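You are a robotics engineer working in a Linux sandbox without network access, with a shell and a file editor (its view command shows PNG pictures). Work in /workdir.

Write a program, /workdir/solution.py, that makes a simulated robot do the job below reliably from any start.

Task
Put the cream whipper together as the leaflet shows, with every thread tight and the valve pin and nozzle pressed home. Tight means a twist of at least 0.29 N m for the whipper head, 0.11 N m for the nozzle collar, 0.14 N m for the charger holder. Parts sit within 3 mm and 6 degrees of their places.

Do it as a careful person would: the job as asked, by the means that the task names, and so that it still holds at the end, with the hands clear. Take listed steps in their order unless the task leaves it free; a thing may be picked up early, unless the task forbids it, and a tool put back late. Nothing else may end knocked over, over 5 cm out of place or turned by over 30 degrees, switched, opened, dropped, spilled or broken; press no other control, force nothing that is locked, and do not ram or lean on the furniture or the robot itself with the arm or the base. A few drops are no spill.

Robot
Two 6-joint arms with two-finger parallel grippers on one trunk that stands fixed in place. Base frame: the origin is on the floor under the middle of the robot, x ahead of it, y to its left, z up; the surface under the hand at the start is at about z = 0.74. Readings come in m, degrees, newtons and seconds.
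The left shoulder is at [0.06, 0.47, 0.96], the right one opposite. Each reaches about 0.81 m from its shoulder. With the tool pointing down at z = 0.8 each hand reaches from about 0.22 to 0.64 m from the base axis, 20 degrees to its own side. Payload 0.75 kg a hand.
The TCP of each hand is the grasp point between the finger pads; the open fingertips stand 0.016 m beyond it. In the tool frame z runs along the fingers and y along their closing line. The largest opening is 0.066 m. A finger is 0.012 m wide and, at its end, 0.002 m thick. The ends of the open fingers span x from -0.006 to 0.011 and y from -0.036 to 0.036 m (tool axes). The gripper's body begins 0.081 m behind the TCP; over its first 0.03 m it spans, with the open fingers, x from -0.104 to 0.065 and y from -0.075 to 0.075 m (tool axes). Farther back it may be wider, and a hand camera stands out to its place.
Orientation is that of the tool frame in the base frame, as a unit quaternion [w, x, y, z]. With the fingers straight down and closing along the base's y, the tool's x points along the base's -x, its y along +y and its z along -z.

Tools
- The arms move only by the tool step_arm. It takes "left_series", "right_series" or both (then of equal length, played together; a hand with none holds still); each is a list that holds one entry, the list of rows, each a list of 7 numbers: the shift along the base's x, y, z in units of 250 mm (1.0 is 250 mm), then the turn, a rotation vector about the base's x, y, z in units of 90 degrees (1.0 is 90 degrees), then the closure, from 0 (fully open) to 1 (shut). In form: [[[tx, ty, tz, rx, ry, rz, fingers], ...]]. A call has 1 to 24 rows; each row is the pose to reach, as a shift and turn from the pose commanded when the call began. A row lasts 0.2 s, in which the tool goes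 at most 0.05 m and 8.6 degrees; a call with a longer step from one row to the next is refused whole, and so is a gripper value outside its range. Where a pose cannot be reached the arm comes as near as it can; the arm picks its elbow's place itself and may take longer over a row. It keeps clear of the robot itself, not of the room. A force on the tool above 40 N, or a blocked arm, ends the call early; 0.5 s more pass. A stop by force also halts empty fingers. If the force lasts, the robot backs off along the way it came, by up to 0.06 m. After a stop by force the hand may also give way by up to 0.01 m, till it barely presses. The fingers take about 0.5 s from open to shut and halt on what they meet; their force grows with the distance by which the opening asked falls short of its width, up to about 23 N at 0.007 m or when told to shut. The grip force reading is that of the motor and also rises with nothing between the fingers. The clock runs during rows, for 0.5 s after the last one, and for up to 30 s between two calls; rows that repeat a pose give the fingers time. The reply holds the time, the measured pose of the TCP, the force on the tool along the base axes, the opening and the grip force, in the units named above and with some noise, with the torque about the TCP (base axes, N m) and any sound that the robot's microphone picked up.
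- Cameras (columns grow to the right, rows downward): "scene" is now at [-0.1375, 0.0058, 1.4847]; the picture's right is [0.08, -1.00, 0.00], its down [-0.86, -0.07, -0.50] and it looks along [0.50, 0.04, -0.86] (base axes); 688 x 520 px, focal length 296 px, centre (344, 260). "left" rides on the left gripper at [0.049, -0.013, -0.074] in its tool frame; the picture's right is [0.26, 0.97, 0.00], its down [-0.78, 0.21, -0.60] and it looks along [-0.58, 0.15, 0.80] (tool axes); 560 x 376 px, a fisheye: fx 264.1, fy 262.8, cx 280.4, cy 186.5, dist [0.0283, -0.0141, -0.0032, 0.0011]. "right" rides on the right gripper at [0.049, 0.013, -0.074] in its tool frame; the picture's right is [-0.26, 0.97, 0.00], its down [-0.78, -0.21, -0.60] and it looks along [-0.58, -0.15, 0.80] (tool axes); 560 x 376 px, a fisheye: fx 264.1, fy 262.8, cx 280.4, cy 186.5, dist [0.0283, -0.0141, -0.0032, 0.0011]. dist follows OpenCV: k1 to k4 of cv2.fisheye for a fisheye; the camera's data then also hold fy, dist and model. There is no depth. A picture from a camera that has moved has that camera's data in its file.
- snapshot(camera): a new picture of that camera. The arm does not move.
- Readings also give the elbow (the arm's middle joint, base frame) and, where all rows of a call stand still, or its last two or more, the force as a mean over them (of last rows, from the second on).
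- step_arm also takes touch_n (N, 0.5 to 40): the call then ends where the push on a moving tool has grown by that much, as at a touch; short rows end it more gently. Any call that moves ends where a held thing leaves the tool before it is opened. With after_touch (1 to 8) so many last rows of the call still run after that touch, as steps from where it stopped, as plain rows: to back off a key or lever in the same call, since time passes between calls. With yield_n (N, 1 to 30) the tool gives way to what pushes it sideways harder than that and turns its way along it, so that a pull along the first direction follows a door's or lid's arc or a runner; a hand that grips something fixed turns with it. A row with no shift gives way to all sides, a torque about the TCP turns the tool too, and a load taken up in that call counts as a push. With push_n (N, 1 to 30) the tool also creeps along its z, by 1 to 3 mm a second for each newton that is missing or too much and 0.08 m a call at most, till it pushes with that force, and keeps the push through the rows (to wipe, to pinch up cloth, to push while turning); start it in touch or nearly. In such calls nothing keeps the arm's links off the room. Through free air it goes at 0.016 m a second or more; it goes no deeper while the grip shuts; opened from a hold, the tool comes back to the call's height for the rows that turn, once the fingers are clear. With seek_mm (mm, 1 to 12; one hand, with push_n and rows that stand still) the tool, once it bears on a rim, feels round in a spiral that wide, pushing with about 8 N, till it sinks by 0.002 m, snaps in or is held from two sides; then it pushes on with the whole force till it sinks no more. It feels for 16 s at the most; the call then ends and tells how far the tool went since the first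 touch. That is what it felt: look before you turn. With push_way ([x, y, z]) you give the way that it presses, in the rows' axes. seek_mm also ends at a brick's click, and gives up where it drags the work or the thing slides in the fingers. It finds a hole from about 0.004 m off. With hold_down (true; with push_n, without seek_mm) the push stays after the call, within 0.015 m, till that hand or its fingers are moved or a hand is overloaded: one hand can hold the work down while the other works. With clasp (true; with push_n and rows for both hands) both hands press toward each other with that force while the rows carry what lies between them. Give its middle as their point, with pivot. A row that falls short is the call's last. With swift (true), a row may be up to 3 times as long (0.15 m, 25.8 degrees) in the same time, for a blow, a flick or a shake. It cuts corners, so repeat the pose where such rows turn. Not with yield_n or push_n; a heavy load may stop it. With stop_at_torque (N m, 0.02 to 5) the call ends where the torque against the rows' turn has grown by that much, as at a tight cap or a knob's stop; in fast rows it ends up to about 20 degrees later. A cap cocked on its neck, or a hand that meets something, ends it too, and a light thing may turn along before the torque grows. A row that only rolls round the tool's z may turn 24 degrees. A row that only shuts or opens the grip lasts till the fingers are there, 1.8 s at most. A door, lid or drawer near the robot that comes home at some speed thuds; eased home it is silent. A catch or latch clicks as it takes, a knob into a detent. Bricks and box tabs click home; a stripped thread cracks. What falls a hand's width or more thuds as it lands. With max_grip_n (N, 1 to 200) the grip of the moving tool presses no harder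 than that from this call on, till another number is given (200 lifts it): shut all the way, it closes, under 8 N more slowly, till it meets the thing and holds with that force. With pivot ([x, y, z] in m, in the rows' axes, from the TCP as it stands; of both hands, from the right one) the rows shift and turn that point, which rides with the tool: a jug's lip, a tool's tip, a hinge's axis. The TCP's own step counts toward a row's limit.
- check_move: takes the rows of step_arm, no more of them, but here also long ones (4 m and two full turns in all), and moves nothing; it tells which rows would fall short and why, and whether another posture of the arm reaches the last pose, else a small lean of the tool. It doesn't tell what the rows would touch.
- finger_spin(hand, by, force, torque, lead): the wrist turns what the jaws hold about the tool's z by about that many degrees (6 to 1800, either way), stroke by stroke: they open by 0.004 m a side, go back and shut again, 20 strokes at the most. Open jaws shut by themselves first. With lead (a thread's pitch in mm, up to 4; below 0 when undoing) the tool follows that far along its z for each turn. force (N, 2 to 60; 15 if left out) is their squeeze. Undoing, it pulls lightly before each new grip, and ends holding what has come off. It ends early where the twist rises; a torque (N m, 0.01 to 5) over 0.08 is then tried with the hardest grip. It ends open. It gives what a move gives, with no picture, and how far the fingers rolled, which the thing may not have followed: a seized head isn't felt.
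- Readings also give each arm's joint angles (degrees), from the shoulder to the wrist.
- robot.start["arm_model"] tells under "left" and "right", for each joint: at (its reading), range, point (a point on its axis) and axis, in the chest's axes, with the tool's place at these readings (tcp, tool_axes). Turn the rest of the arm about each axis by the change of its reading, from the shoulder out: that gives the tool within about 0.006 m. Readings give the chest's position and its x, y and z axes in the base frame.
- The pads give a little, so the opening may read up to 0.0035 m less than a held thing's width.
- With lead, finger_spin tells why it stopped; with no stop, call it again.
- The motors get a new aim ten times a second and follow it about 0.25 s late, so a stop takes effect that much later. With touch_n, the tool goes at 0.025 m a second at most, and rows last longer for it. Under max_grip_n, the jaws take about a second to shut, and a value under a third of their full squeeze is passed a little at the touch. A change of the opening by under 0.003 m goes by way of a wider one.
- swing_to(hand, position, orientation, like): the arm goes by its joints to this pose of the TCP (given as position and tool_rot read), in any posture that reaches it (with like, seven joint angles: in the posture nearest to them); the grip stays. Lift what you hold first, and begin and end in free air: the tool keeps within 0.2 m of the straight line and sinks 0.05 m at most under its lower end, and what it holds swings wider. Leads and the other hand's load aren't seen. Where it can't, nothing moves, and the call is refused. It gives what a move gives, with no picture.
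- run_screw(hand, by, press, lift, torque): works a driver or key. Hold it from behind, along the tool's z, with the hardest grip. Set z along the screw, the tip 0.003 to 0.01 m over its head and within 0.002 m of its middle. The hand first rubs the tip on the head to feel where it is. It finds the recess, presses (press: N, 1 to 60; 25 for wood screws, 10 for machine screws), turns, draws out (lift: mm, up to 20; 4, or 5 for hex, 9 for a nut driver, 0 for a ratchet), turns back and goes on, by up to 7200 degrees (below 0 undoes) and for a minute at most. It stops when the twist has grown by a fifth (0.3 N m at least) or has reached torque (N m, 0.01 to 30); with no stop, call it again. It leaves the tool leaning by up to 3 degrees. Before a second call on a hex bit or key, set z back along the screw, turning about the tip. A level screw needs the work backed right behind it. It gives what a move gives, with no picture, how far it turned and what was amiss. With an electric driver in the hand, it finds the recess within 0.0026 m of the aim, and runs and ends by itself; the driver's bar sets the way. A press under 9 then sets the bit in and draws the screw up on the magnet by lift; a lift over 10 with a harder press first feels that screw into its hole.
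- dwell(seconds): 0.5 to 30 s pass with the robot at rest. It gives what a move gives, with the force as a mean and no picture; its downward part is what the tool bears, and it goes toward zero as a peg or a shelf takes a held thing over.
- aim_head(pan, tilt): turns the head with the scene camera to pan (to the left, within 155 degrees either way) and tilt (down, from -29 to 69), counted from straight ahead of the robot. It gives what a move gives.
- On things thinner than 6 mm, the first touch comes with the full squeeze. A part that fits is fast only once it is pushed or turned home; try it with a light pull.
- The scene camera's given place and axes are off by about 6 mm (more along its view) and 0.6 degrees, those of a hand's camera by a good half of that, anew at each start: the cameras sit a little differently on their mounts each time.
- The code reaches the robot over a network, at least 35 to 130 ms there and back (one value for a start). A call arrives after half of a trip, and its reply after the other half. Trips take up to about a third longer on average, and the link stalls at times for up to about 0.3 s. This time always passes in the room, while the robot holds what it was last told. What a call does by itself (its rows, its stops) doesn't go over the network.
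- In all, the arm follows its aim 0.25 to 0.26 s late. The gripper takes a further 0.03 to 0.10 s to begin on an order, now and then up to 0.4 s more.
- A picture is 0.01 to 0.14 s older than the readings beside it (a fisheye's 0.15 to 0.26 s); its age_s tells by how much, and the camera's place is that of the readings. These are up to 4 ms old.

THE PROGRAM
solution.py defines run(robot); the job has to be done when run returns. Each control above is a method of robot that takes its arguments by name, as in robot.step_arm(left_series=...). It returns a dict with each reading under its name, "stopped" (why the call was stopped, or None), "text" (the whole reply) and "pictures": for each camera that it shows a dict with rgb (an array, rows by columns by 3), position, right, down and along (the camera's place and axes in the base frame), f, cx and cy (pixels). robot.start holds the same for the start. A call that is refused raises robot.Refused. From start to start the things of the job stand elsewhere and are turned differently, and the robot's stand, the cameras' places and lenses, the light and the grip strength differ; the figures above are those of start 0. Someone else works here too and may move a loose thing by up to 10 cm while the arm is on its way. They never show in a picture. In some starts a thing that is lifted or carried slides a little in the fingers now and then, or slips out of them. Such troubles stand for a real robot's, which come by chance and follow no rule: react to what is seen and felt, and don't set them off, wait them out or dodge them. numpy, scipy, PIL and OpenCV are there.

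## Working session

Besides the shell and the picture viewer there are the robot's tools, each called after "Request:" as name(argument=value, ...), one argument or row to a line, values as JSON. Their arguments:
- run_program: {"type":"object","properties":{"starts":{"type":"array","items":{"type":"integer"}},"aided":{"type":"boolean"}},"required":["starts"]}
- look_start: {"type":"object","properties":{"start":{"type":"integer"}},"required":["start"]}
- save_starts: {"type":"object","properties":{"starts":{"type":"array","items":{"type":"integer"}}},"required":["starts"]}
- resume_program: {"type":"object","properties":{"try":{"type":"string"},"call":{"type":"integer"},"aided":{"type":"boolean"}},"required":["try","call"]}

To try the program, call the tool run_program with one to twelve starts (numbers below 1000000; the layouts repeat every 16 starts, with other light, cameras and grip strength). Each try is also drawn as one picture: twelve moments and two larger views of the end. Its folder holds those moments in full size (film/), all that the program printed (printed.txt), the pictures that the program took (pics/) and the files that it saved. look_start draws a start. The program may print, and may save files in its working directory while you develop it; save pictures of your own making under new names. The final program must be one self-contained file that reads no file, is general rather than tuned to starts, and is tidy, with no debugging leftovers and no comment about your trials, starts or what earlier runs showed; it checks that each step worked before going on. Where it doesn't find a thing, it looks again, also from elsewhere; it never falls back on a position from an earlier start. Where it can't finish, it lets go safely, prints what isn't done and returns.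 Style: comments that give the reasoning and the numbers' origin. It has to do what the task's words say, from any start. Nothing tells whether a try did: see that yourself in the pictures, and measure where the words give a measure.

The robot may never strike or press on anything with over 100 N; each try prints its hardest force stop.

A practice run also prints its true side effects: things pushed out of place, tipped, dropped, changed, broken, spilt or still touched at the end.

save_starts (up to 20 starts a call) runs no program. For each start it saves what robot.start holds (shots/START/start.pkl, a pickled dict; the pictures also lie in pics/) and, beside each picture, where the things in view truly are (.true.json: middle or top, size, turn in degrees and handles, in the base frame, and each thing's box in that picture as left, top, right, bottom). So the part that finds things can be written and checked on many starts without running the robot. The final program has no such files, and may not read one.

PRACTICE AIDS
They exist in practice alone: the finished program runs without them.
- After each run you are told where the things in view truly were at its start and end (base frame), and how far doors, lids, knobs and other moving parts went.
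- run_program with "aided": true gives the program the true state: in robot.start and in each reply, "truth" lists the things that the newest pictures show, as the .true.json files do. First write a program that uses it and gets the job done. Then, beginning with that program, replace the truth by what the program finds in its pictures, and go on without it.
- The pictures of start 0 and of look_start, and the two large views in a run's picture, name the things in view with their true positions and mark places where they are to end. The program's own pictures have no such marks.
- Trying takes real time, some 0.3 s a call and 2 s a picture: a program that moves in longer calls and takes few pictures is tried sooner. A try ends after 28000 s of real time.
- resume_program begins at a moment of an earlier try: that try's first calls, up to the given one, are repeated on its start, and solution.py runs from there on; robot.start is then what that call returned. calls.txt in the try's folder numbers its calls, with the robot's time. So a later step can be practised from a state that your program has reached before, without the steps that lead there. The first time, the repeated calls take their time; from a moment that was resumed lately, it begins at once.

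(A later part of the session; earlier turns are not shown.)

```bash
cd /workdir/dev; cat src/50_arm.py src/60_hands.py
```

```text
# ---------------------------------------------------------------------------------------------
# Moving an arm in true coordinates, clear of everything that is known.
# ---------------------------------------------------------------------------------------------

# The gripper's body as the task gives it, the camera that stands out of it, and one finger
# (its second number counts outward from the pad).
BODY = np.vstack([sheet((-104, 65), (-75, 75), (-81, -81), 16),
                  sheet((-104, 65), (-75, 75), (-160, -120), 40),
                  sheet((34, 68), (-30, 30), (-66, -66), 16)]) * MM
FINGER = np.vstack([sheet(x, y, (z, z), 12) for x, y, z in (
    ((-2.5, 8), (0, 2.5), 16.5), ((-5, 10), (0, 6), 8), ((-8, 11), (0, 9), 0),
    ((-12, 13), (0, 14), -11), ((-17, 20), (0, 22), -25), ((-23, 27), (0, 30), -42),
    ((-32, 27), (0, 40), -62))]) * MM
LINK_RADIUS = 0.05


class Room:
    """A snapshot of the obstacles, for quick distance checks."""

    def __init__(self, world, hand, gone=(), gripped=None):
        # Of a thing that is to be gripped, only what sticks out of it is in the way.
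        blocks = [(world.pose(name) @ T, half, rounding) for name in world.things()
                  if name not in gone and not world.rides_on(name, hand) for T, half, rounding in
                  (SHAPES[name].bulges if name == gripped else SHAPES[name].blocks)]
        other = world.pose(HANDS[hand == "left"])
        blocks += [(other @ T, half, rounding) for T, half, rounding in (
            block((-104, 68), (-75, 75), (-240, -66)), block((-30, 27), (-70, 70), (-66, 17)))]
        self.into = np.array([inverse(T) for T, _, _ in blocks])
        self.half = np.array([half for _, half, _ in blocks])[:, None]
        self.rounding = np.array([rounding for _, _, rounding in blocks])[:, None]
        self.floor = world.pose("table")[2, 3] + max(TRAY_FLOOR, world.unseen)

    def distances(self, points):
        over = abs(points @ self.into[:, :3, :3].transpose(0, 2, 1) + self.into[:, None, :3, 3])
        over = np.maximum(over - self.half, 0)
        aside = np.maximum(np.hypot(over[..., 0], over[..., 1]) - self.rounding, 0)
        return np.hypot(aside, over[..., 2]).min(0)


class Arm:
    def __init__(self, world, hand):
        self.world, self.hand = world, hand
        self.drive = world.link.drives[hand]
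        self.chain = self.drive.chain

    def pose(self):
        return self.world.pose(self.hand)

    def errors(self):
        return (self.world.x[self.world.slot[self.hand + kind]] for kind in (" joints", " flex"))

    def joints(self, T, room=3 * DEG, bend=0):
        """The readings at which the tool truly has this pose, or None if out of reach.

        The wrist must be bent by 12 degrees at least, the way it is now unless `bend` says which.
        """
        offsets, flex = self.errors()
        q = self.chain.solve(twisted(T, -flex))
        if q is None:
            return None
        q = wrap(q - offsets)
        bent = q[4] * np.sign(bend or self.drive.q[4]) > 12 * DEG
        return q if bent and self.chain.room(q) > room else None

    def hand_points(self, opening):
        finger = FINGER + [0, opening / 2, 0]
        return np.vstack([finger, finger * [1, -1, 1], BODY])

    def clearance(self, room, opening=None):
        """A function for the least gap between the arm, with its load, and anything else.

        With `opening` it is for work close in: the load and the fingers' height don't count.
        """
        world, offsets = self.world, next(self.errors())
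        points = [self.hand_points(opening or self.drive.width)] + [
            carry(inverse(self.pose()) @ world.pose(name), SHAPES[name].hull)
            for name in world.things() if world.rides_on(name, self.hand) and not opening]
        points = np.vstack(points)
        low = np.r_[[True] * 7, points[:, 2] < (-0.02 if opening else 1)]
        radius = np.r_[[LINK_RADIUS] * 7, np.zeros(len(points))]

        def gap(q):
            _, joints, T = self.chain.frames(q + offsets)
            every = np.vstack([np.linspace(joints[2], joints[3], 6), joints[3] + 0.04 * T[:3, 2],
                               carry(T, points)])
            return min((room.distances(every) - radius).min(),
                       (every[:, 2] - radius)[low].min() - room.floor)
        return gap

    def travel(self, goal, margin=0.03):
        """Goes to these joint readings through free air, by way of raised poses if need be."""
        if goal is None:
            raise Trouble(f"that is out of the {self.hand} arm's reach")
        gap, start = self.clearance(Room(self.world, self.hand)), self.drive.q
        ends = [(self.chain.forward(q)[:3, 3], gap(q)) for q in (start, goal)]
        random = self.world.random

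        def leg(a, b):
            """The joint-straight path, if it keeps the margin; less only near a tighter end."""
            path = np.linspace(a, b, 3 + int(abs(b - a) @ [0.5, 0.5, 0.4, 0.2, 0.2, 0.12] / 0.012))
            for q in path[random.permutation(len(path))]:
                here = self.chain.forward(q)[:3, 3]
                if gap(q) < min(margin, *(0.8 * least + 0.15 * np.linalg.norm(here - end) - MM
                                          for end, least in ends)):
                    return None
            return path

        def raised(q, shift):
            """The hand drawn up, and toward the shoulder as far as reach demands."""
            T = self.chain.forward(q)
            inward = unit((self.chain.shoulder - T[:3, 3]) * [1, 1, 0])
            for pull in np.arange(0, 0.2, 0.02):
                up = self.chain.solve(shifted(T, shift + pull * inward))
                if (up is not None and self.chain.room(np.r_[up[:5], 0]) > 4 * DEG
                        and up[4] * np.sign(q[4]) > 12 * DEG):
                    return np.r_[up[:5], q[5]]
            return q

        heights = (0, 0.04, 0.09, 0.15, 0.22, 0.3)
        lifts = [np.outer(pair, UP) for pair in sorted(product(heights, heights), key=sum)]
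        lifts += list(random.uniform([-0.12, -0.12, 0], [0.12, 0.12, 0.3], (400, 2, 3)))
        for a, b in lifts:
            stops = [start, raised(start, a), raised(goal, b), goal]
            legs = []
            for ends_of_leg in zip(stops, stops[1:]):
                legs.append(leg(*ends_of_leg))
                if legs[-1] is None:
                    break
            else:
                self.check(self.drive.follow(np.vstack(legs)))
                return
        raise Trouble(f"no free way for the {self.hand} arm")

    def check(self, stop):
        self.world.fade()
        if stop:
            raise Trouble(f"the {self.hand} arm was stopped: {stop}")

    def park(self, level=False):
        """Goes up beside the scene camera's view, the fingers down or, with `level`, ahead."""
        side = np.sign(self.chain.shoulder[1])
        down = self.chain.solve(pose([0.22, side * 0.4, 1.09], rot_z(-side * 20 * DEG) @ DOWN))
        ahead = down * [1, 1, 1, 1, 0, 1] - [0, 0, 0, 0, 25 * DEG, 0]
        here, there = (down if self.drive.q[4] > 0 else ahead), (ahead if level else down)
        if abs(here - self.drive.q).max() > 3 * DEG:
            self.travel(here)
        if here is not there:
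            self.drive.swing(there)

    def straight(self, T):
        """The joint path that takes the tool to T along a straight line."""
        here, path = self.pose(), [self.drive.q]
        twist = twist_between(here, T)
        steps = 1 + int(np.linalg.norm(twist[3:]) / 0.005 + np.linalg.norm(twist[:3]) / (3 * DEG))
        for k in range(1, steps + 1):
            q = self.joints(twisted(here, twist * k / steps), 0.0)
            if q is None or abs(q - path[-1]).max() > 20 * DEG:
                raise Trouble(f"the {self.hand} arm cannot go straight there")
            path.append(q)
        return path

    def line(self, T, pace=0.015, **options):
        self.check(self.drive.follow(self.straight(T), pace, **options))

    def miss(self, T):
        """How far the tool is from T; a degree counts as 1 mm."""
        twist = twist_between(self.pose(), T)
        return max(np.linalg.norm(twist[3:]), np.linalg.norm(twist[:3]) / DEG * MM)

    def settle(self, T, within=0.7 * MM):
        """Goes to T, then takes out what friction and gravity have left over."""
        for _ in range(5):
            if self.miss(T) < within:
                break
            self.line(T)

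    def attitudes(self, point, leans, yaws):
        """Tool attitudes with the fingers down, leaning away from the shoulder by `leans`."""
        away = unit((point - self.chain.shoulder) * [1, 1, 0])
        return [(lean, rot_exp(np.cross(away, UP) * lean) @ rot_z(yaw) @ DOWN)
                for lean in leans for yaw in yaws]

    def snapshot(self):
        reply = self.world.link.call("snapshot", camera=self.hand)
        picture = Picture(self.hand, reply["pictures"][self.hand])
        self.world.prepare(picture)
        return picture

    def gaze(self, point, far, yaws=ROUND, ignore=()):
        """Brings the camera to about `far` from the point, with a free line of sight to it."""
        world, room = self.world, Room(self.world, self.hand)
        gap, eye = self.clearance(room), world.local(self.hand + " camera")[:3, 3]
        # The fingers leave the view free from 4 degrees outside the tool's z to 25 inside.
        sight = unit(np.array([-0.21, -4 * eye[1], 1]))
        options = []
        for lean, R in self.attitudes(point, np.array([0, 15, 30, 45]) * DEG, yaws):
            for more in (1, 1.2, 1.5):
                T = pose(point - R @ (eye + more * far * sight), R)
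                q = self.joints(T, 6 * DEG)
                if q is not None:
                    cost = lean + 2 * more + 0.2 * np.linalg.norm(q - self.drive.q)
                    options.append((cost, q, carry(T, eye)))
        others = [(SHAPES[name], inverse(world.pose(name))) for name in world.things()
                  if name not in ignore and not world.rides_on(name, self.hand)]
        around = point + 0.012 * np.array([[1, 0, 0], [-1, 0, 0], [0, 1, 0], [0, -1, 0]])
        for _, q, place in sorted(options, key=lambda option: option[0]):
            if gap(q) > 0.025 and not any(shape.hides(carry(into, around), carry(into, place)).any()
                                          for shape, into in others):
                return self.travel(q)
        raise Trouble(f"the {self.hand} camera finds no view of {point.round(2)}")


# ---------------------------------------------------------------------------------------------
# What one hand does: take a part, set it down, lower it into a seat, hold the bottle.
# ---------------------------------------------------------------------------------------------

TIP = 16.5 * MM  # the fingertips stand this far beyond the TCP


class Grip:
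    """A way to hold a part: the pads lie on it from `low` to `high`, `width` apart (mm)."""

    def __init__(self, name, low, high, width):
        self.name = name
        self.low, self.high, self.width = low * MM, high * MM, width * MM
        self.middle = UP * (self.low + self.high) / 2
        self.opening = min(OPEN, self.width + 14 * MM)

    def tool(self, yaw, lean):
        """The tool's pose in the part's frame: the pads are always square to the part's axis."""
        R = rot_z(yaw) @ DOWN @ rot_y(lean)
        return pose(self.middle - R[:, 2] * (TIP - (self.high - self.low) / 2), R)


GRIPS = {grip.name: grip for grip in (
    Grip("bottle", 140, 151, 47.5), Grip("gasket", 0.5, 7.4, 59.4), Grip("sieve", 24, 31, 46.6),
    Grip("head", 14, 29, 60), Grip("pin", 12, 21, 12), Grip("collar", 14, 27, 24),
    Grip("nozzle", 3, 12.6, 18.4), Grip("holder", 62, 78, 24.8))}
# The left hand holds the bottle from the side. At this height its body passes over the small
# parts and under the turning right hand.
WAIST = Grip("bottle", 106, 118, 66)


class Hand(Arm):
    held = None  # the grip in which a part is held

    def carries(self):
        return self.held is not None and self.world.parent[self.held.name] == self.hand

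    def doubt(self, name, times):
        """Allows for a part having slid in the fingers, or its stack having been nudged."""
        world = self.world
        if world.parent[name] == self.hand:
            pads = carry(world.local(name), self.held.middle)
            world.loosen(name, times * np.array([0.2 * DEG, DEG, 0.5 * DEG, MM, 0.1 * MM, MM]), pads)
        else:
            world.loosen(world.lowest(name), times * spread(0, 2, 1.5, 0))

    def look(self, *needed, skip=None):
        """Takes a picture and matches all known things to it; those named must be found."""
        world, picture = self.world, self.snapshot()
        for name in needed:
            self.doubt(name, 1)
        eye = picture.pose[:3, 3]
        names = sorted(set(world.things()) - {"leaflet", skip}, key=lambda name: (
            np.linalg.norm(world.pose(name)[:3, 3] - eye) / (SHAPES[name].radius + 0.02)))
        shares = {name: world.fit(picture, name) for name in names}
        for name in needed:
            if max(shares[part] for part in world.riders(name)) < FITS and not self.regain(picture, name):
                raise Trouble(f"the {name} is not where it was")
        return picture

    def regain(self, picture, name):
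        """Searches more widely. A held part that has met something swivels between the pads."""
        world = self.world
        if world.parent[name] != self.hand:
            self.doubt(name, 4)
            return world.fit(picture, name) >= FITS

        def enter(local):
            world.put(name, self.hand, local, spread())
            self.doubt(name, 4)

        local = world.local(name)
        pads = pose(carry(local, self.held.middle))
        return world.choose(picture, name, [pads @ pose(R=rot_y(swivel * DEG)) @ inverse(pads) @ local
                                            for swivel in range(-60, 61, 10)], enter)

    def examine(self, name):
        """Finds from close by how a part stands and is turned. True if it is as was thought.

        From afar a small part looks much the same end for end, and the head's round edges fit
        whichever way its lever points.
        """
        world, shape = self.world, SHAPES[name]
        before, local, parent = world.pose(name), world.local(name), world.parent[name]
        poses = [local @ pose(R=rot_z(yaw)) for yaw in (ROUND if shape.bulges else [0])]
        if parent == "table":
            picture, enter = self.look(skip=name), partial(world.stand, name, doubt=6)
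            if name not in ("gasket", "bottle"):
                poses.append(local @ pose(2 * shape.middle, rot_y(np.pi)))
            others = [shape.resting(carry(local, shape.middle), R) for R in UPRIGHT + TUMBLED]
            if not (world.choose(picture, name, poses, enter, 0.75)
                    or world.choose(picture, name, poses + others, enter)):
                raise Trouble(f"the {name} is not where it was")
        else:
            picture = self.look(name)
            if shape.bulges:
                world.choose(picture, name, poses, partial(world.put, name, parent, doubt=spread(0.3, 8, 0.3, 2)))
        return np.linalg.norm(twist_between(before, world.pose(name))[:3]) < 12 * DEG

    def best(self, options, grip):
        """Of these (cost, tool pose, way back, tag), the cheapest that is in reach and has room."""
        gap = self.clearance(Room(self.world, self.hand, gripped=grip.name), grip.opening)
        found = []
        for cost, T, back, tag in sorted(options, key=lambda option: option[0]):
            if found and cost > min(found)[0]:
                break
            joints = [self.joints(shifted(T, k * back), 8 * DEG) for k in (0, 0.5, 1)]
            if all(q is not None for q in joints):
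                least = min(gap(q) for q in joints)
                if least > 1.5 * MM:
                    cost += 30 * max(0, 0.015 - least) + 0.05 * abs(joints[0] - self.drive.q).sum()
                    found.append((cost, len(found), tag))
        return min(found)[2] if found else None

    # -- taking ---------------------------------------------------------------------------------

    def grip_pose(self, grip, yaw, lean):
        """Where the tool must be for this grip, and the way back from it that frees the view."""
        P = self.world.pose(grip.name)
        T = P @ grip.tool(yaw, lean)
        hull = carry(P, SHAPES[grip.name].hull)[:, 2]
        tips = carry(T, self.hand_points(grip.width)[:2 * len(FINGER)])[:, 2].min()
        T = shifted(T, UP * max(0, hull.min() + 0.5 * MM - tips))
        return T, T[:3, 2] * (hull.max() + 0.02 - tips) / min(T[2, 2], -0.5)

    def plan(self, grip, leans, cost=lambda T: 0):
        """The best (yaw, lean) for taking a part as it stands or lies, or None."""
        options, P = [], self.world.pose(grip.name)
        outward = unit((P[:3, 3] - self.chain.shoulder) * [1, 1, 0])
        for way in product(ROUND, leans):
            R = P[:3, :3] @ grip.tool(*way)[:3, :3]
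            if R[2, 2] < -np.cos(55 * DEG) and abs(R[2, 1]) < np.sin(10 * DEG):
                T, back = self.grip_pose(grip, *way)
                # The arm strays most toward and from its shoulder, so a wide part is best
                # gripped across that line.
                narrow = (grip.width > 0.055) * abs(R[:, 1] @ outward)
                options.append((2 * np.arccos(min(1, -R[2, 2])) + 0.5 * narrow + cost(T), T, back, way))
        return self.best(options, grip)

    def take(self, grip, way):
        """Comes from above, looks twice on the way and shuts the fingers on the part.

        Returns False instead if the part turns out to lie so that this grip does not suit it.
        """
        name, drive = grip.name, self.drive
        self.travel(self.joints(shifted(*self.grip_pose(grip, *way)), 0))
        if not self.examine(name):
            return False
        drive.grip(grip.opening)
        for _ in range(3):
            for height in (12 * MM, 4 * MM):
                T = self.grip_pose(grip, *way)[0]
                depth = grip.high - grip.low if abs(way[1]) < 20 * DEG else grip.width
                self.settle(shifted(T, -T[:3, 2] * (depth + height)), height / 5 + 0.4 * MM)
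                if height > 10 * MM:
                    self.look(name)
            self.line(T, 0.005, free=False)
            # Coming up short means that a finger has landed on something: never push on.
            if (T[:3, 3] - self.pose()[:3, 3]) @ T[:3, 2] < 4 * MM:
                break
        else:
            raise Trouble(f"the fingers do not get round the {name}")
        for _ in range(2):
            if self.miss(T) > 1.2 * MM:
                self.line(T, free=False)
        drive.grip(0)
        self.held = grip
        self.feel()
        return True

    def feel(self):
        # The pads give by up to 3.5 mm.
        if not -4.5 * MM < self.drive.width - self.held.width < 1.5 * MM:
            grip, self.held = self.held, None
            raise Trouble(f"the {grip.name} is not in the grip")

    def lift(self):
        """Once the pads have shut on a part, it lies midway between them and square to them."""
        world, grip = self.world, self.held
        local = inverse(self.pose()) @ world.pose(grip.name)
        pads = carry(local, grip.middle) * [1, 0, 1]
        R = turn_onto(local[:3, 2], unit(local[:3, 2] * [1, 0, 1])) @ local[:3, :3]
        world.put(grip.name, self.hand, pose(pads - R @ grip.middle, R), spread())
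        world.loosen(grip.name, np.array([0.7 * DEG, DEG, 2 * DEG, 0, 0.4 * MM, 0]), pads)
        self.line(shifted(self.pose(), 0.025 * UP))
        self.feel()
        self.look(grip.name)

    # -- placing --------------------------------------------------------------------------------

    def placing(self, grip, tool, poses, rise, cost=lambda P, T: 0):
        """Of these poses for a part held with `tool`, the one that suits the arm best, or None."""
        options = [(cost(P, P @ tool), P @ tool, rise * UP, P) for P in poses]
        return self.best(options, grip)

    def in_hand(self):
        """The tool's pose in the held part's frame."""
        return inverse(self.world.local(self.held.name))

    def centred(self):
        """Whether the held part would turn about its own axis as the wrist rolls."""
        local = self.world.local(self.held.name)
        return np.hypot(*local[:2, 3]) < 3.5 * MM and local[2, 2] < -np.cos(3.5 * DEG)

    def bring(self, P, rise):
        self.travel(self.joints(shifted(P @ self.in_hand(), rise * UP), 0))
        self.feel()

    def tool_for(self, P):
        """The tool's pose that brings the held part's axis to P's, turned as little as can be."""
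        now = self.world.pose(self.held.name)
        return pose(P[:3, 3], turn_onto(now[:3, 2], P[:3, 2]) @ now[:3, :3]) @ self.in_hand()

    def dip(self, P, above, below):
        """Takes the held part's foot down through P, which is a rim, within about 0.3 mm.

        Every joint that moves adds some 0.6 mm of chance. So the base and the wrist first take
        out the sideways error one by one, and then the shoulder alone makes the way down.
        """
        drive, T = self.drive, self.tool_for(P)
        through = self.straight(T)[-1]
        lever = np.linalg.norm((T[:3, 3] - self.chain.shoulder)[:2])
        start = shifted(T, self.chain.jacobian(through)[3:, 1] * -above / lever)
        self.settle(start, 1.2 * MM)
        foot = self.world.local(self.held.name)[:3, 3]
        for _ in range(8):
            J, here = self.chain.jacobian(drive.q), self.pose()
            J = (J[3:] - skew(here[:3, :3] @ foot) @ J[:3])[:, [0, 1, 4]]
            turns = np.linalg.solve(J, P[:3, 3] - carry(here, foot)) * [1, 0, 1]
            turns *= abs(turns) * np.linalg.norm(J, axis=0) > 0.3 * MM
            if not turns.any():
                break
            self.check(drive.follow([drive.q, drive.q + [turns[0], 0, 0, 0, turns[2], 0]]))
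        depth = carry(self.pose(), foot)[2] - P[2, 3] + below
        self.check(drive.follow([drive.q, drive.q + np.eye(6)[1] * depth / lever], 0.003, False))

    def lower(self, P):
        """Lowers the held part toward P till it is there or rests; returns the height left."""
        stalls = 0
        for _ in range(20):
            height = self.world.pose(self.held.name)[2, 3] - P[2, 3]
            if height < 0.3 * MM or stalls == 2:
                break
            step = min(height + 1.5 * MM, 5 * MM)  # blocked, 5 mm press with about 9 N
            self.line(self.tool_for(shifted(P, UP * (height - step))), 0.003, free=False)
            sunk = height + P[2, 3] - self.world.pose(self.held.name)[2, 3]
            stalls = stalls + 1 if sunk < 0.25 * step else 0
        return height

    def put_down(self, P):
        """Sets the held part down in this pose on the table or the tray."""
        world, name = self.world, self.held.name
        self.bring(P, 0.025)
        with suppress(Trouble):  # what is felt between the pads can be set down by feel as well
            self.look(name)
        self.settle(self.tool_for(shifted(P, 6 * MM * UP)), 1.5 * MM)
        self.lower(P)
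        world.hand_over(name, "table")
        world.stand(name, world.local(name), 1.5)
        self.let_go()
        self.examine(name)

    def let_go(self):
        """Takes the load off, opens a little and draws back till the part is in view."""
        grip, self.held = self.held, None
        self.drive.bear(0)
        self.drive.grip(min(OPEN, grip.width + 10 * MM))
        T = self.pose()
        hull = carry(inverse(T) @ self.world.pose(grip.name), SHAPES[grip.name].hull)
        self.line(shifted(T, -T[:3, 2] * (TIP - hull[:, 2].min() + 0.018)), 0.008)
        self.drive.grip(OPEN)

    # -- holding the bottle -----------------------------------------------------------------------

    @staticmethod
    def beside(foot, heading, back):
        """The level tool pose, camera below, with the bottle's axis `back` beyond the TCP."""
        R = rot_z(heading) @ rot_y(-90 * DEG) @ DOWN
        return pose(foot + WAIST.middle - back * R[:, 2], R)

    def way_in(self, foot, gone=()):
        """The best heading for holding a bottle that stands at `foot`, or None."""
        gap = self.clearance(Room(self.world, self.hand, self.world.riders("bottle") + list(gone)), OPEN)
        straight = np.arctan2(*(foot - self.chain.shoulder)[1::-1])
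        options = []
        for turn in np.arange(-40, 41, 10) * DEG:
            joints = [self.joints(self.beside(foot, straight + turn, back), 4 * DEG, bend=-1)
                      for back in (0.005, 0.04, 0.08)]
            if all(q is not None for q in joints):
                least = min(gap(q) for q in joints)
                if least > 3 * MM:
                    options.append((abs(turn) + 60 * max(0, 0.015 - least), straight + turn))
        return min(options)[1] if options else None

    def hold(self):
        """Grips the bottle, which the other hand keeps still: it fills the open fingers."""
        world = self.world
        heading = self.way_in(world.pose("bottle")[:3, 3])
        if heading is None:
            raise Trouble(f"the {self.hand} hand has no way to the bottle")

        def beside(back):
            return self.beside(world.pose("bottle")[:3, 3], heading, back)

        self.park(level=True)
        self.travel(self.joints(beside(0.08), 0), 0.02)
        for _ in range(3):
            for back in (0.05, 0.03):
                self.look("bottle")
                self.settle(beside(back))
            self.line(beside(0.005), 0.003, free=False)
            if self.miss(beside(0.005)) < 5 * MM:
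                self.drive.grip(0)
                self.held = WAIST
                return self.feel()
            self.line(beside(0.06), 0.005)
        raise Trouble("the fingers do not get round the bottle")

    def withdraw(self):
        """Opens the fingers, whatever they hold, draws straight back and parks."""
        self.held = None
        self.drive.grip(min(OPEN, self.drive.width + 10 * MM))
        for back in (0.075, 0.04, 0.02):
            T = self.pose()
            T = shifted(T, -back * T[:3, 2])
            if T[2, 3] < 1.1 and self.joints(T) is not None:
                self.line(T, 0.005)
                break
        self.drive.grip(OPEN)
        self.park()
```

```bash
cd /workdir/dev; cat src/10_kin.py src/40_drive.py; cat dry.py hook.py build.sh ed.py
```

```text
from contextlib import suppress
from functools import partial
from itertools import product

import cv2
import numpy as np
from scipy.spatial import ConvexHull
from scipy.spatial.transform import Rotation

MM = 0.001
DEG = np.pi / 180
ROUND = np.arange(-180, 180, 15) * DEG
UP = np.array([0.0, 0.0, 1.0])
DOWN = np.diag([-1.0, 1.0, -1.0])  # fingers straight down, closing along the base's y
HANDS = ("left", "right")


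class Trouble(Exception):
    """A step did not work out; whoever catches this looks again and retries, or gives up."""


# ---------------------------------------------------------------------------------------------
# Geometry. A pose is a 4 x 4 matrix; a twist is (rotation vector, shift) about a pose's origin.
# ---------------------------------------------------------------------------------------------

def rot_y(a):
    return np.array([[np.cos(a), 0, np.sin(a)], [0, 1, 0], [-np.sin(a), 0, np.cos(a)]])


def rot_z(a):
    return np.array([[np.cos(a), -np.sin(a), 0], [np.sin(a), np.cos(a), 0], [0, 0, 1]])


def rot_exp(v):
    return cv2.Rodrigues(np.asarray(v, float))[0]


def rot_log(R):
    return Rotation.from_matrix(R).as_rotvec()


def skew(v):
    return np.array([[0, -v[2], v[1]], [v[2], 0, -v[0]], [-v[1], v[0], 0]])


def unit(v):
    return v / (np.linalg.norm(v, axis=-1, keepdims=True) + 1e-12)


def wrap(a):
    return (a + np.pi) % (2 * np.pi) - np.pi


def pose(p=(0, 0, 0), R=np.eye(3)):
    T = np.eye(4)
    T[:3, :3], T[:3, 3] = R, p
    return T


def inverse(T):
    return pose(-T[:3, :3].T @ T[:3, 3], T[:3, :3].T)


def carry(T, points):
    return np.asarray(points) @ T[:3, :3].T + T[:3, 3]


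def shifted(T, d):
    return pose(T[:3, 3] + d, T[:3, :3])


def twisted(T, twist):
    return pose(T[:3, 3] + twist[3:], rot_exp(twist[:3]) @ T[:3, :3])


def twist_between(A, B):
    return np.r_[rot_log(B[:3, :3] @ A[:3, :3].T), B[:3, 3] - A[:3, 3]]


def turn_onto(a, b):
    """The smallest rotation that takes direction a to direction b."""
    axis = np.cross(a, b)
    return rot_exp(unit(axis) * np.arctan2(np.linalg.norm(axis), a @ b))


def yaw_of(T):
    return np.arctan2(T[1, 0], T[0, 0])


class Chain:
    """One arm's kinematics: base yaw, shoulder, elbow and a roll-pitch-roll wrist."""

    def __init__(self, model, chest):
        real = [0, 1, 3, 4, 5, 6]  # the model's third joint is a dummy
        at = np.array(model["at"])[real] * DEG
        point = np.array(model["point"]) + chest
        self.limits = np.array(model["range"])[real] * DEG
        self.sign = np.sign(model["axis"][0][2])  # the two arms count mirrored
        self.shoulder = point[1]
        upper = point[3] - point[1]
        self.upper = np.linalg.norm(upper)
        self.fore = np.linalg.norm(point[5] - point[3])
        self.hand = np.linalg.norm(np.array(model["tcp"]) + chest - point[5])
        # The elbow sits off the upper arm's line by a fixed angle.
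        self.bend = np.arctan2(upper[:2] @ unit(point[5, :2] - point[1, :2]), upper[2]) - at[1]

    def frames(self, q):
        """The joints' axes, a point on each of them, and the tool's pose."""
        base = rot_z(self.sign * q[0])
        elbow = self.shoulder + (base @ rot_y(q[1] + self.bend))[:, 2] * self.upper
        fore = base @ rot_y(q[1] + q[2])
        wrist = elbow + fore[:, 2] * self.fore
        rolled = fore @ rot_z(self.sign * q[3])
        tool = rolled @ rot_y(q[4]) @ rot_z(self.sign * q[5])
        axes = np.array([self.sign * UP, base[:, 1], base[:, 1], self.sign * fore[:, 2],
                         rolled[:, 1], self.sign * tool[:, 2]])
        points = np.array([self.shoulder, self.shoulder, elbow, wrist, wrist, wrist])
        return axes, points, pose(wrist + tool[:, 2] * self.hand, tool)

    def forward(self, q):
        return self.frames(q)[2]

    def jacobian(self, q):
        axes, points, T = self.frames(q)
        return np.vstack([axes.T, np.cross(axes, T[:3, 3] - points).T])

    def weight(self, q):
        """Gravity's torque on each joint, for upper arm, forearm and hand of 0.8, 0.7, 0.7 kg."""
        axes, points, T = self.frames(q)
        middles = [points[1:3].mean(0), points[2:4].mean(0), points[3] + 0.08 * T[:3, 2]]
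        arms = np.cross(np.array(middles) - points[:, None], -9.81 * UP)
        carried = np.array([[0.8, 0.7, 0.7]] * 2 + [[0, 0.7, 0.7]] + [[0, 0, 0.7]] * 3)
        return np.einsum("jkc,jk,jc->j", arms, carried, axes)

    def solve(self, T):
        """Joint angles for a tool pose (elbow up, forearm rolled least), or None if too far."""
        w = T[:3, 3] - self.hand * T[:3, 2] - self.shoulder
        c = (w @ w - self.upper ** 2 - self.fore ** 2) / (2 * self.upper * self.fore)
        if abs(c) > 1:
            return None
        elbow, heading = np.arccos(c), np.arctan2(w[1], w[0])
        lean = np.arctan2(np.hypot(w[0], w[1]), w[2]) - np.arctan2(
            self.fore * np.sin(elbow), self.upper + self.fore * np.cos(elbow))
        M = (rot_z(heading) @ rot_y(lean + elbow)).T @ T[:3, :3]
        side = 1.0 if M[0, 2] >= 0 else -1.0
        return np.array([self.sign * heading, lean - self.bend, elbow + self.bend,
                         self.sign * np.arctan2(side * M[1, 2], side * M[0, 2]),
                         side * np.arccos(np.clip(M[2, 2], -1, 1)),
                         self.sign * np.arctan2(side * M[2, 1], -side * M[2, 0])])

    def room(self, q):
        """The least angle to a joint's end; a nearly stretched elbow counts as an end."""
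        stretch = (q[2] - self.bend - 12 * DEG) / 2
        return min((q - self.limits[:, 0]).min(), (self.limits[:, 1] - q).min(), stretch)

    def blend(self, q, T):
        """Joint readings come in 0.1 degree and the pose in 0.1 mm: this uses the best of both."""
        weight = 1 / np.r_[[0.08 * DEG] * 3, [0.1 * MM] * 3]
        J = self.jacobian(q) * weight[:, None]
        miss = twist_between(self.forward(q), T) * weight
        return q + np.linalg.solve(J.T @ J + np.eye(6) / (0.1 * DEG) ** 2, J.T @ miss)




# ---------------------------------------------------------------------------------------------
# Driving the joints.
# ---------------------------------------------------------------------------------------------

# A joint comes to rest short of its aim: gravity pulls it down by SAG for each N m, and friction
# holds it within a band of SLACK + LOADED for each N m (degrees, measured with steps to and
# fro). At the fingers that makes up to 15 mm, so every row's aim leads by as much.
SAG = np.array([0.16, 0.18, 0.15, 0.35, 0.35, 0.35]) * DEG
SLACK = np.array([0.16, 0.15, 0.1, 0.1, 0.1, 0.06]) * DEG
LOADED = np.array([0, 0.1, 0.07, 0, 0, 0]) * DEG
OPEN = 0.066


class Drive:
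    """Moves one arm along paths of joint angles, as the motors read them."""

    def __init__(self, link, hand):
        self.link, self.hand = link, hand
        start = link.robot.start
        self.chain = Chain(start["arm_model"][hand], np.array(start["chest position"]))
        self.closure, self.friction = 0.0, np.ones(6)
        self.doubt = np.tile(np.diag([0, 0.3 ** 2]), (6, 1, 1))  # of each joint's aim and friction
        self.read(start)
        self.rebase()

    def read(self, reply):
        w, x, y, z = reply[self.hand + "_tool_rot"]
        T = pose(reply[self.hand + "_position"], Rotation.from_quat([x, y, z, w]).as_matrix())
        self.q = self.chain.blend(np.delete(reply[self.hand + "_joint angles"], 2) * DEG, T)
        self.width = reply[self.hand + "_gripper_width"]
        self.force = np.array(reply[self.hand + "_ft_force"])
        self.twist = -T[:3, 2] @ reply[self.hand + "_moment"]  # against a clockwise turn

    def band(self, q):
        """The middle and half width of the aims at which the joints rest at q."""
        torque = self.chain.weight(q)
        return q - SAG * torque, self.friction * (SLACK + LOADED * abs(torque))

    def rebase(self):
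        """Rows count from the robot's own aim, which it doesn't tell; this guesses it afresh."""
        self.aim = self.band(self.q)[0]
        self.doubt[:, 0], self.doubt[:, :, 0] = 0, 0
        self.doubt[:, 0, 0] = (0.7 * DEG) ** 2

    def learn(self, over, way, travel):
        """What a move leaves over tells of each joint's aim and friction; 0.12 degree is chance."""
        self.doubt[:, 0, 0] += (0.04 * DEG) ** 2 + (0.006 * travel) ** 2
        self.doubt[:, 1, 1] += 0.02 ** 2
        slope = np.c_[abs(way), -way * self.band(self.q)[1] / self.friction]
        shared = np.einsum("jab,jb->ja", self.doubt, slope)
        gain = shared / ((slope * shared).sum(1, keepdims=True) + (0.12 * DEG) ** 2)
        self.aim = self.aim + gain[:, 0] * over
        self.friction = np.clip(self.friction + gain[:, 1] * over, 0.3, 2.5)
        self.doubt -= gain[:, :, None] * shared[:, None]

    def play(self, aims, **options):
        """Sends these joint aims as rows. Returns why the robot stopped early, or None."""
        now = self.chain.forward(self.aim)
        twists = [twist_between(now, self.chain.forward(aim)) for aim in aims]
        rows = [np.r_[t[3:] / 0.25, t[:3] / (90 * DEG), self.closure].tolist() for t in twists]
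        reply = self.link.call("step_arm", **{self.hand + "_series": [rows]}, **options)
        stop = reply["stopped"] or ("out of reach" if "out of reach" in reply["text"] else None)
        self.aim = aims[-1]
        if stop:
            self.rebase()
        return stop

    def follow(self, path, pace=0.034, free=True, **options):
        """Runs along a dense joint path at `pace` m a row. Returns why it stopped, or None."""
        path = np.array(path)
        poses = [self.chain.forward(q) for q in path]
        steps = np.array([twist_between(a, b) for a, b in zip(poses, poses[1:])])
        # A row may go 50 mm and 8.6 degrees; the rest is kept for the change of lead.
        cost = np.maximum(np.linalg.norm(steps[:, 3:], axis=1) / pace,
                          np.linalg.norm(steps[:, :3], axis=1) / (6 * DEG)) + 1e-9
        cost = np.r_[0, np.cumsum(cost)]
        marks = np.linspace(0, cost[-1], int(np.ceil(cost[-1])) + 1)
        knots = np.array([np.interp(marks, cost, path[:, j]) for j in range(6)]).T
        aims, resting, way = [], knots[0], np.zeros(6)
        for q in knots[1:]:
            # Joints that have under 0.03 degree to go are left where friction holds them.
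            going = abs(q - resting) > 0.03 * DEG
            way, resting = np.where(going, np.sign(q - resting), way), np.where(going, q, resting)
            middle, half = self.band(resting)
            aim = middle + way * half
            last = aims[-1] if aims else self.aim
            step = twist_between(self.chain.forward(last), self.chain.forward(aim))
            if np.linalg.norm(step[3:]) > 0.047 or np.linalg.norm(step[:3]) > 8 * DEG:
                aims.append((last + aim) / 2)
            aims.append(aim)
        aims += aims[-1:] * 2  # time to come to rest before a picture
        for k in range(0, len(aims), 24):
            stop = self.play(aims[k:k + 24], **options)
            if stop:
                return stop
        if free:
            self.learn(self.q - resting, way, abs(path[-1] - path[0]).max())
        return None

    def swing(self, q):
        """Goes there by the joints: rows cannot pass through a straight wrist."""
        T = self.chain.forward(self.band(q)[0])
        self.link.call("swing_to", hand=self.hand, position=T[:3, 3].tolist(),
                       orientation=np.roll(Rotation.from_matrix(T[:3, :3]).as_quat(), 1).tolist(),
                       like=np.insert(q / DEG, 2, 0).tolist())
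        self.rebase()

    def bear(self, push, times=1):
        """Presses straight down with this force.

        A lower aim alone would not do: the elbow gives way, and about half as much again would
        push sideways and tip the bottle. So each joint gets the aim that its torque needs.
        """
        for _ in range(times):
            torques = self.chain.jacobian(self.q)[3:].T @ (self.force - push * UP)
            aim = self.aim + SAG * torques
            stop = self.play([*np.linspace(self.aim, aim, 4)[1:], aim, aim])
            if stop:
                raise Trouble(f"the {self.hand} arm was stopped: {stop}")

    def roll(self, angle, pace, **options):
        """Turns the fingers alone, clockwise as seen from behind them, by `pace` a row."""
        aim = self.aim + np.r_[np.zeros(5), self.chain.sign * angle]
        return self.play(np.linspace(self.aim, aim, 1 + int(np.ceil(abs(angle) / pace)))[1:], **options)

    def grip(self, opening, **options):
        self.closure = float(np.clip(1 - opening / OPEN, 0, 1))
        return self.play([self.aim] * 3, **options)


class Link:
    """The one door to the robot: every reply updates both arms' readings."""

    def __init__(self, robot):
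        self.robot, self.heard = robot, ""
        self.drives = {hand: Drive(self, hand) for hand in HANDS}

    def call(self, tool, **arguments):
        try:
            reply = getattr(self.robot, tool)(**arguments)
        except self.robot.Refused as why:
            raise Trouble(f"{tool} was refused: {why}") from why
        self.heard += str(reply.get("heard") or "")
        if "left_position" in reply:
            for drive in self.drives.values():
                drive.read(reply)
        return reply
# kinematics-only dry run of the planning on saved layouts
exec(open('/workdir/dev/dbg.py').read())
import json,traceback
EV=[]
def _follow(s,path,*a,**k):
    s.q=np.array(path[-1]); EV.append(('m',s.hand,np.array(path)))
Drive.follow=_follow
def _swing(s,q): s.q=np.array(q)
Drive.swing=_swing
Drive.bear=lambda s,*a:None
def _roll(s,a,*b,**k): s.q=s.q+np.eye(6)[5]*a
Drive.roll=_roll
def _grip(s,o,**k): s.width=max(o,.001)
Drive.grip=_grip
def _feel(s): s.drive.width=s.held.width
Hand.feel=_feel; Hand.look=lambda s,*a,**k:None; Hand.examine=lambda s,n:True
def _stroke(s,n,*a):
    s.right.drive.q[5]=145*DEG; s.world.base[n]=s.world.base[n]@pose(R=rot_z(s.world.random.uniform(0,6.28))); s.sink(n,.002); return s.height(n)<SEATS[n].home+1e-4
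Job.stroke=_stroke; Job.tighten=lambda s,n:True; Job.survey=lambda s:None
def _press(s,n): s.sink(n,1)
Job.press=_press
OUT=[]
_rel=Job.relocate
def rel(s,n,sp): 
    _rel(s,n,sp); OUT.append('mv:'+n[:3]+('L' if s.world.pose(n)[2,2]<.9 else ''))
Job.relocate=rel
def truth(k): return pickle.load(open('/workdir/dev/truth.pkl','rb'))[k]
def setup(k,seed=0):
    st=pickle.load(open('/workdir/shots/%d/start.pkl'%k,'rb')); J=Job(types.SimpleNamespace(start=st)); W=J.world; T=truth(k); rng=np.random.default_rng(seed*100+k)
    for h in HANDS: W.x[W.slot[h+' joints']]=rng.normal(size=6)*[1,1,1,2.5,2,3]*DEG*(seed>0)
    W.put('tray','table',tpose('tray',T['tray'])@pose([0,0,-tpose('tray',T['tray'])[2,3]]),spread())
    for n in ('leaflet',)+PARTS:
        t=T[n]
        P=tpose(n,t) if t['tilt']<45 or n=='leaflet' else SHAPES[n].resting(np.r_[t['centre'][:2],0],rot_z(t['yaw']*DEG-np.pi/2)@rot_y(np.pi/2))
        W.stand(n,P,0)
    J.front=[.249,.227,.271,.217,.221,.25,.259,.25,.26,.236,.25,.267,.243,.25,.226,.223][k]
    return J,rng
def scatter(J,rng,n,R,near=None,far=.1):
    W=J.world
    for _ in range(2000):
        c=(near if near is not None else W.pose(n)[:3,3])*[1,1,0]+np.r_[rng.uniform(-far,far,2),0]
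        P=SHAPES[n].resting(c+UP*W.ground(c),R)
        pts=carry(W.pose('table')@P,SHAPES[n].hull); 
        if c[0]>J.front+.04 and Room(W,'left',W.riders(n)).distances(np.vstack([pts,pts.mean(0)])).min()>.008: W.stand(n,P,0); return
def go(J,hook=None):
    OUT.clear(); t0=time.time(); J.left.park(); J.right.park()
    try:
        for n in SEATS:
            if hook: hook(n)
            J.mount(n)
            if n=='gasket': OUT.append(str(J.world.pose('bottle')[:2,3].round(2)))
        J.free_hands(); r='ok'
    except Trouble as e: r='FAIL %s: %s @ %s'%(n,e,' '.join(f.name for f in traceback.extract_tb(e.__traceback__)[1:]))
    return '%s | %s | %.0fs'%(r,' '.join(OUT),time.time()-t0)
if __name__=='__main__':
    mode,seed=sys.argv[1],int(sys.argv[2])
    for k in map(int,sys.argv[3:]):
        J,rng=setup(k,seed); tag=''; hook=None
        if mode=='move':
            for n in rng.choice(PARTS,2): scatter(J,rng,n,J.world.pose(n)[:3,:3])
        if mode=='drop':
            who=PARTS[(k+seed)%8]; R=[np.eye(3)] [0] if who=='gasket' else TUMBLED[0] if who=='head' or (who=='sieve' and rng.random()<.5) else TUMBLED[rng.integers(1,25)]; tag=who
            def hook(n):
                if n==who or (who=='bottle' and n=='gasket'): scatter(J,rng,who,R,J.world.pose('bottle')[:3,3],.16)
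        print(k,tag,go(J,hook),flush=True)


# ---- practice hook (never in the final file)
import pickle, time as _time, traceback, functools, os
np.set_printoptions(precision=2,suppress=True,linewidth=200)
LOG=[]; WORLD=[]; LEARN=[]
NAMES=dict(bottle='whipper bottle',gasket='neck gasket',sieve='neck sieve',head='whipper head',pin='valve pin',collar='nozzle collar',nozzle='piping nozzle',holder='charger holder',tray='cream whipper parts tray',leaflet='cream whipper leaflet')
_call0=Link.call
def _state():
    if not WORLD: return None
    W=WORLD[0]; return dict(x=W.x.copy(),cov=W.cov.astype(np.float32),base=dict(W.base),parent=dict(W.parent),last=dict(W.last))
def _call(self,tool,**a):
    st=_state() if tool=='snapshot' else None
    r=_call0(self,tool,**a)
    LOG.append(dict(tool=tool,a=a,r=r,q={h:d.q.copy() for h,d in self.drives.items()},closure={h:d.closure for h,d in self.drives.items()},aim={h:d.aim.copy() for h,d in self.drives.items()},world=st))
    if r.get('heard'): note('HEARD',r['heard'])
    if r.get('stopped') and 'torque grew' not in r['stopped']: note('STOP',r['stopped'][:120])
    return r
Link.call=_call
_init0=World.__init__
def _init(self,*a): _init0(self,*a); WORLD[:]=[self]
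World.__init__=_init
EXTRA={}
def dump(robot): pickle.dump(dict(start=robot.start,log=LOG,world=_state(),learn=LEARN,extra=EXTRA),open('log.pkl','wb'))
def tpose(k,t):
    R=rot_z(t['yaw']*DEG); c=np.array([*t['centre'][:2],t['foot_top_z'][0]-TABLE_Z])
    if k=='head': c=c-R@[0,.003,0]
    if k=='leaflet': c[2]=0
    return pose(c,R)
_NOTE=open('notes.txt','w')
def note(*a): print(len(LOG),'%ds'%_time.process_time(),*a,file=_NOTE,flush=True)
_run0=run
def main(robot): _run0(robot)
def run(robot):
    try: main(robot)
    except Exception as e: note(traceback.format_exc()); print('CRASH',repr(e)[:200])
    finally: dump(robot)
def tr(name):
    for e in LOG[::-1]:
        for t in e['r'].get('truth',[]) or []:
            if t['name']==NAMES[name]: return t
def tstr(n):
    t=tr(n); W=WORLD[0]; s=n
    if n in W.parent:
        P=W.pose(n); c=carry(P,SHAPES[n].middle); s+=' est%s t%d'%((c*1000).round().astype(int),np.arccos(np.clip(P[2,2],-1,1))/DEG)+(' y%d'%(yaw_of(P)/DEG) if n=='head' else '')
    if t: s+=' true%s t%d y%d'%((np.array(t['centre'])*1000).round().astype(int),t['tilt'],t['yaw'])
    return s
def wrap_(cls,fn,before=None,after=None):
    f=getattr(cls,fn)
    @functools.wraps(f)
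    def g(self,*a,**k):
        if before: before(self,*a,**k)
        r=f(self,*a,**k)
        if after: after(self,r,*a,**k)
        return r
    setattr(cls,fn,g)
_T0=Trouble.__init__
def _T(self,*a):
    _T0(self,*a)
    if 'finds no view' not in a[0]: note('TROUBLE',a[0][:150],'@',' '.join(f.name for f in traceback.extract_stack()[-9:-1] if f.name not in('g','run','main','do','<module>')))
Trouble.__init__=_T
SH={}
wrap_(World,'fit',after=lambda s,r,p,n:r and SH.__setitem__(n[:3],round(float(r),2)))
wrap_(Hand,'look',lambda s,*n,**k:SH.clear(),lambda s,r,*n,**k:note('  look',s.hand[0],' '.join('%s%s %.2f'%('*'*any(k==m[:3] for m in n),k,v) for k,v in SH.items())))
FS=[]
wrap_(World,'fit',after=lambda s,r,p,n:FS.append(r))
wrap_(World,'choose',lambda s,*a:FS.clear(),lambda s,r,p,n,*a:note('  choose',r,np.sort(FS)[::-1][:3],tstr(n)))
wrap_(Drive,'learn',lambda s,o,w,t:LEARN.append((len(LOG),s.hand,o.copy(),w.copy(),t,s.friction.copy())))
wrap_(Job,'mount',lambda s,n:note('=====',n),lambda s,r,n:note('DONE',n,'h %.1f'%(s.height(n)*1000),tstr(n),'|',tstr('bottle')))
wrap_(Job,'survey',lambda s:note('survey'),lambda s,r:[note('  ',tstr(n)) for n in s.world.things()])
def _ident(f,names,area,last):
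    EXTRA.setdefault('surveys',[]).append(dict(n=len(LOG),poses=[p.pose.copy() for p in f.pictures],world=_state(),front=area[0][0]-.035,names=names))
wrap_(Finder,'identify',_ident)
wrap_(Finder,'search',after=lambda s,r,n,a,t:note('  search',n,len(t),round(float(r[0]),2)))
wrap_(Job,'relocate',lambda s,n,sp:note('relocate',n),lambda s,r,n,sp:note('relocated',tstr(n)))
wrap_(Hand,'take',lambda s,g,w:note('take',s.hand,g.name,(np.array(w)/DEG).round()),lambda s,r,g,w:r and note('  taken w %.1f miss %s'%(s.drive.width*1000,(carry(inverse(s.pose()),s.grip_pose(g,*w)[0][:3,3])*1000).round(1))))
wrap_(Hand,'lift',after=lambda s,r:note('  lifted',(twist_between(np.eye(4),s.world.local(s.held.name))[3:]*1000).round(1),'axis',s.world.local(s.held.name)[:3,2]))
wrap_(Hand,'lower',after=lambda s,r,P:note('  lowered left %.1f'%(r*1000),'F',s.drive.force))
wrap_(Hand,'hold',lambda s:note('hold'),lambda s,r:note('  held w %.1f'%(s.drive.width*1000),(carry(inverse(s.pose()),s.world.pose('bottle')[:3,3]+WAIST.middle)*1000).round(1),tstr('bottle')))
wrap_(Job,'attach',lambda s,n:note('  attach',n,(carry(inverse(s.world.pose(SEATS[n].base)),s.world.pose(n)[:3,3])*1000).round(1),tstr(n)))
def _off(s,r,n,rim):
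    b=SEATS[n].base; d=carry(inverse(s.world.pose(b)),s.world.pose(n)[:3,3])-[SEATS[n].aside,0,rim]
    note('  passes',r,(s.world.pose(b)[:3,:3]@d*1000).round(1),'F',s.right.drive.force)
wrap_(Job,'passes',after=_off)
TW=[]
wrap_(Drive,'roll',after=lambda s,r,*a,**k:TW.append('%d:%.2f'%(s.q[5]/DEG,s.twist)))
wrap_(Job,'stroke',lambda s,*a:TW.clear(),lambda s,r,n,*a:note('  stroke',r,' '.join(TW),'F',s.right.drive.force,tstr(n).split('true')[-1]))
wrap_(Job,'tighten',lambda s,*a:TW.clear(),lambda s,r,n:note('  tighten',r,' '.join(TW)))
wrap_(Job,'press',after=lambda s,r,n:note('  pressed F',s.right.drive.force))
#!/bin/sh
# usage: build.sh [probe.py]  (no argument: the final file)
cd /workdir/dev
if [ -n "$1" ]; then cat src/*.py hook.py "$1" > ../solution.py; else cat src/*.py > ../solution.py; fi
python3 -c "compile(open('/workdir/solution.py').read(),'s','exec')"
def sub(p,*pairs):
    s=open(p).read()
    for a,b in zip(pairs[::2],pairs[1::2]):
        assert s.count(a)==1,(p,a,s.count(a)); s=s.replace(a,b)
    open(p,'w').write(s)
def span(p,a,b,new):
    s=open(p).read(); i=s.index(a); j=s.index(b,i) if b else len(s); open(p,'w').write(s[:i]+new+s[j:])
```

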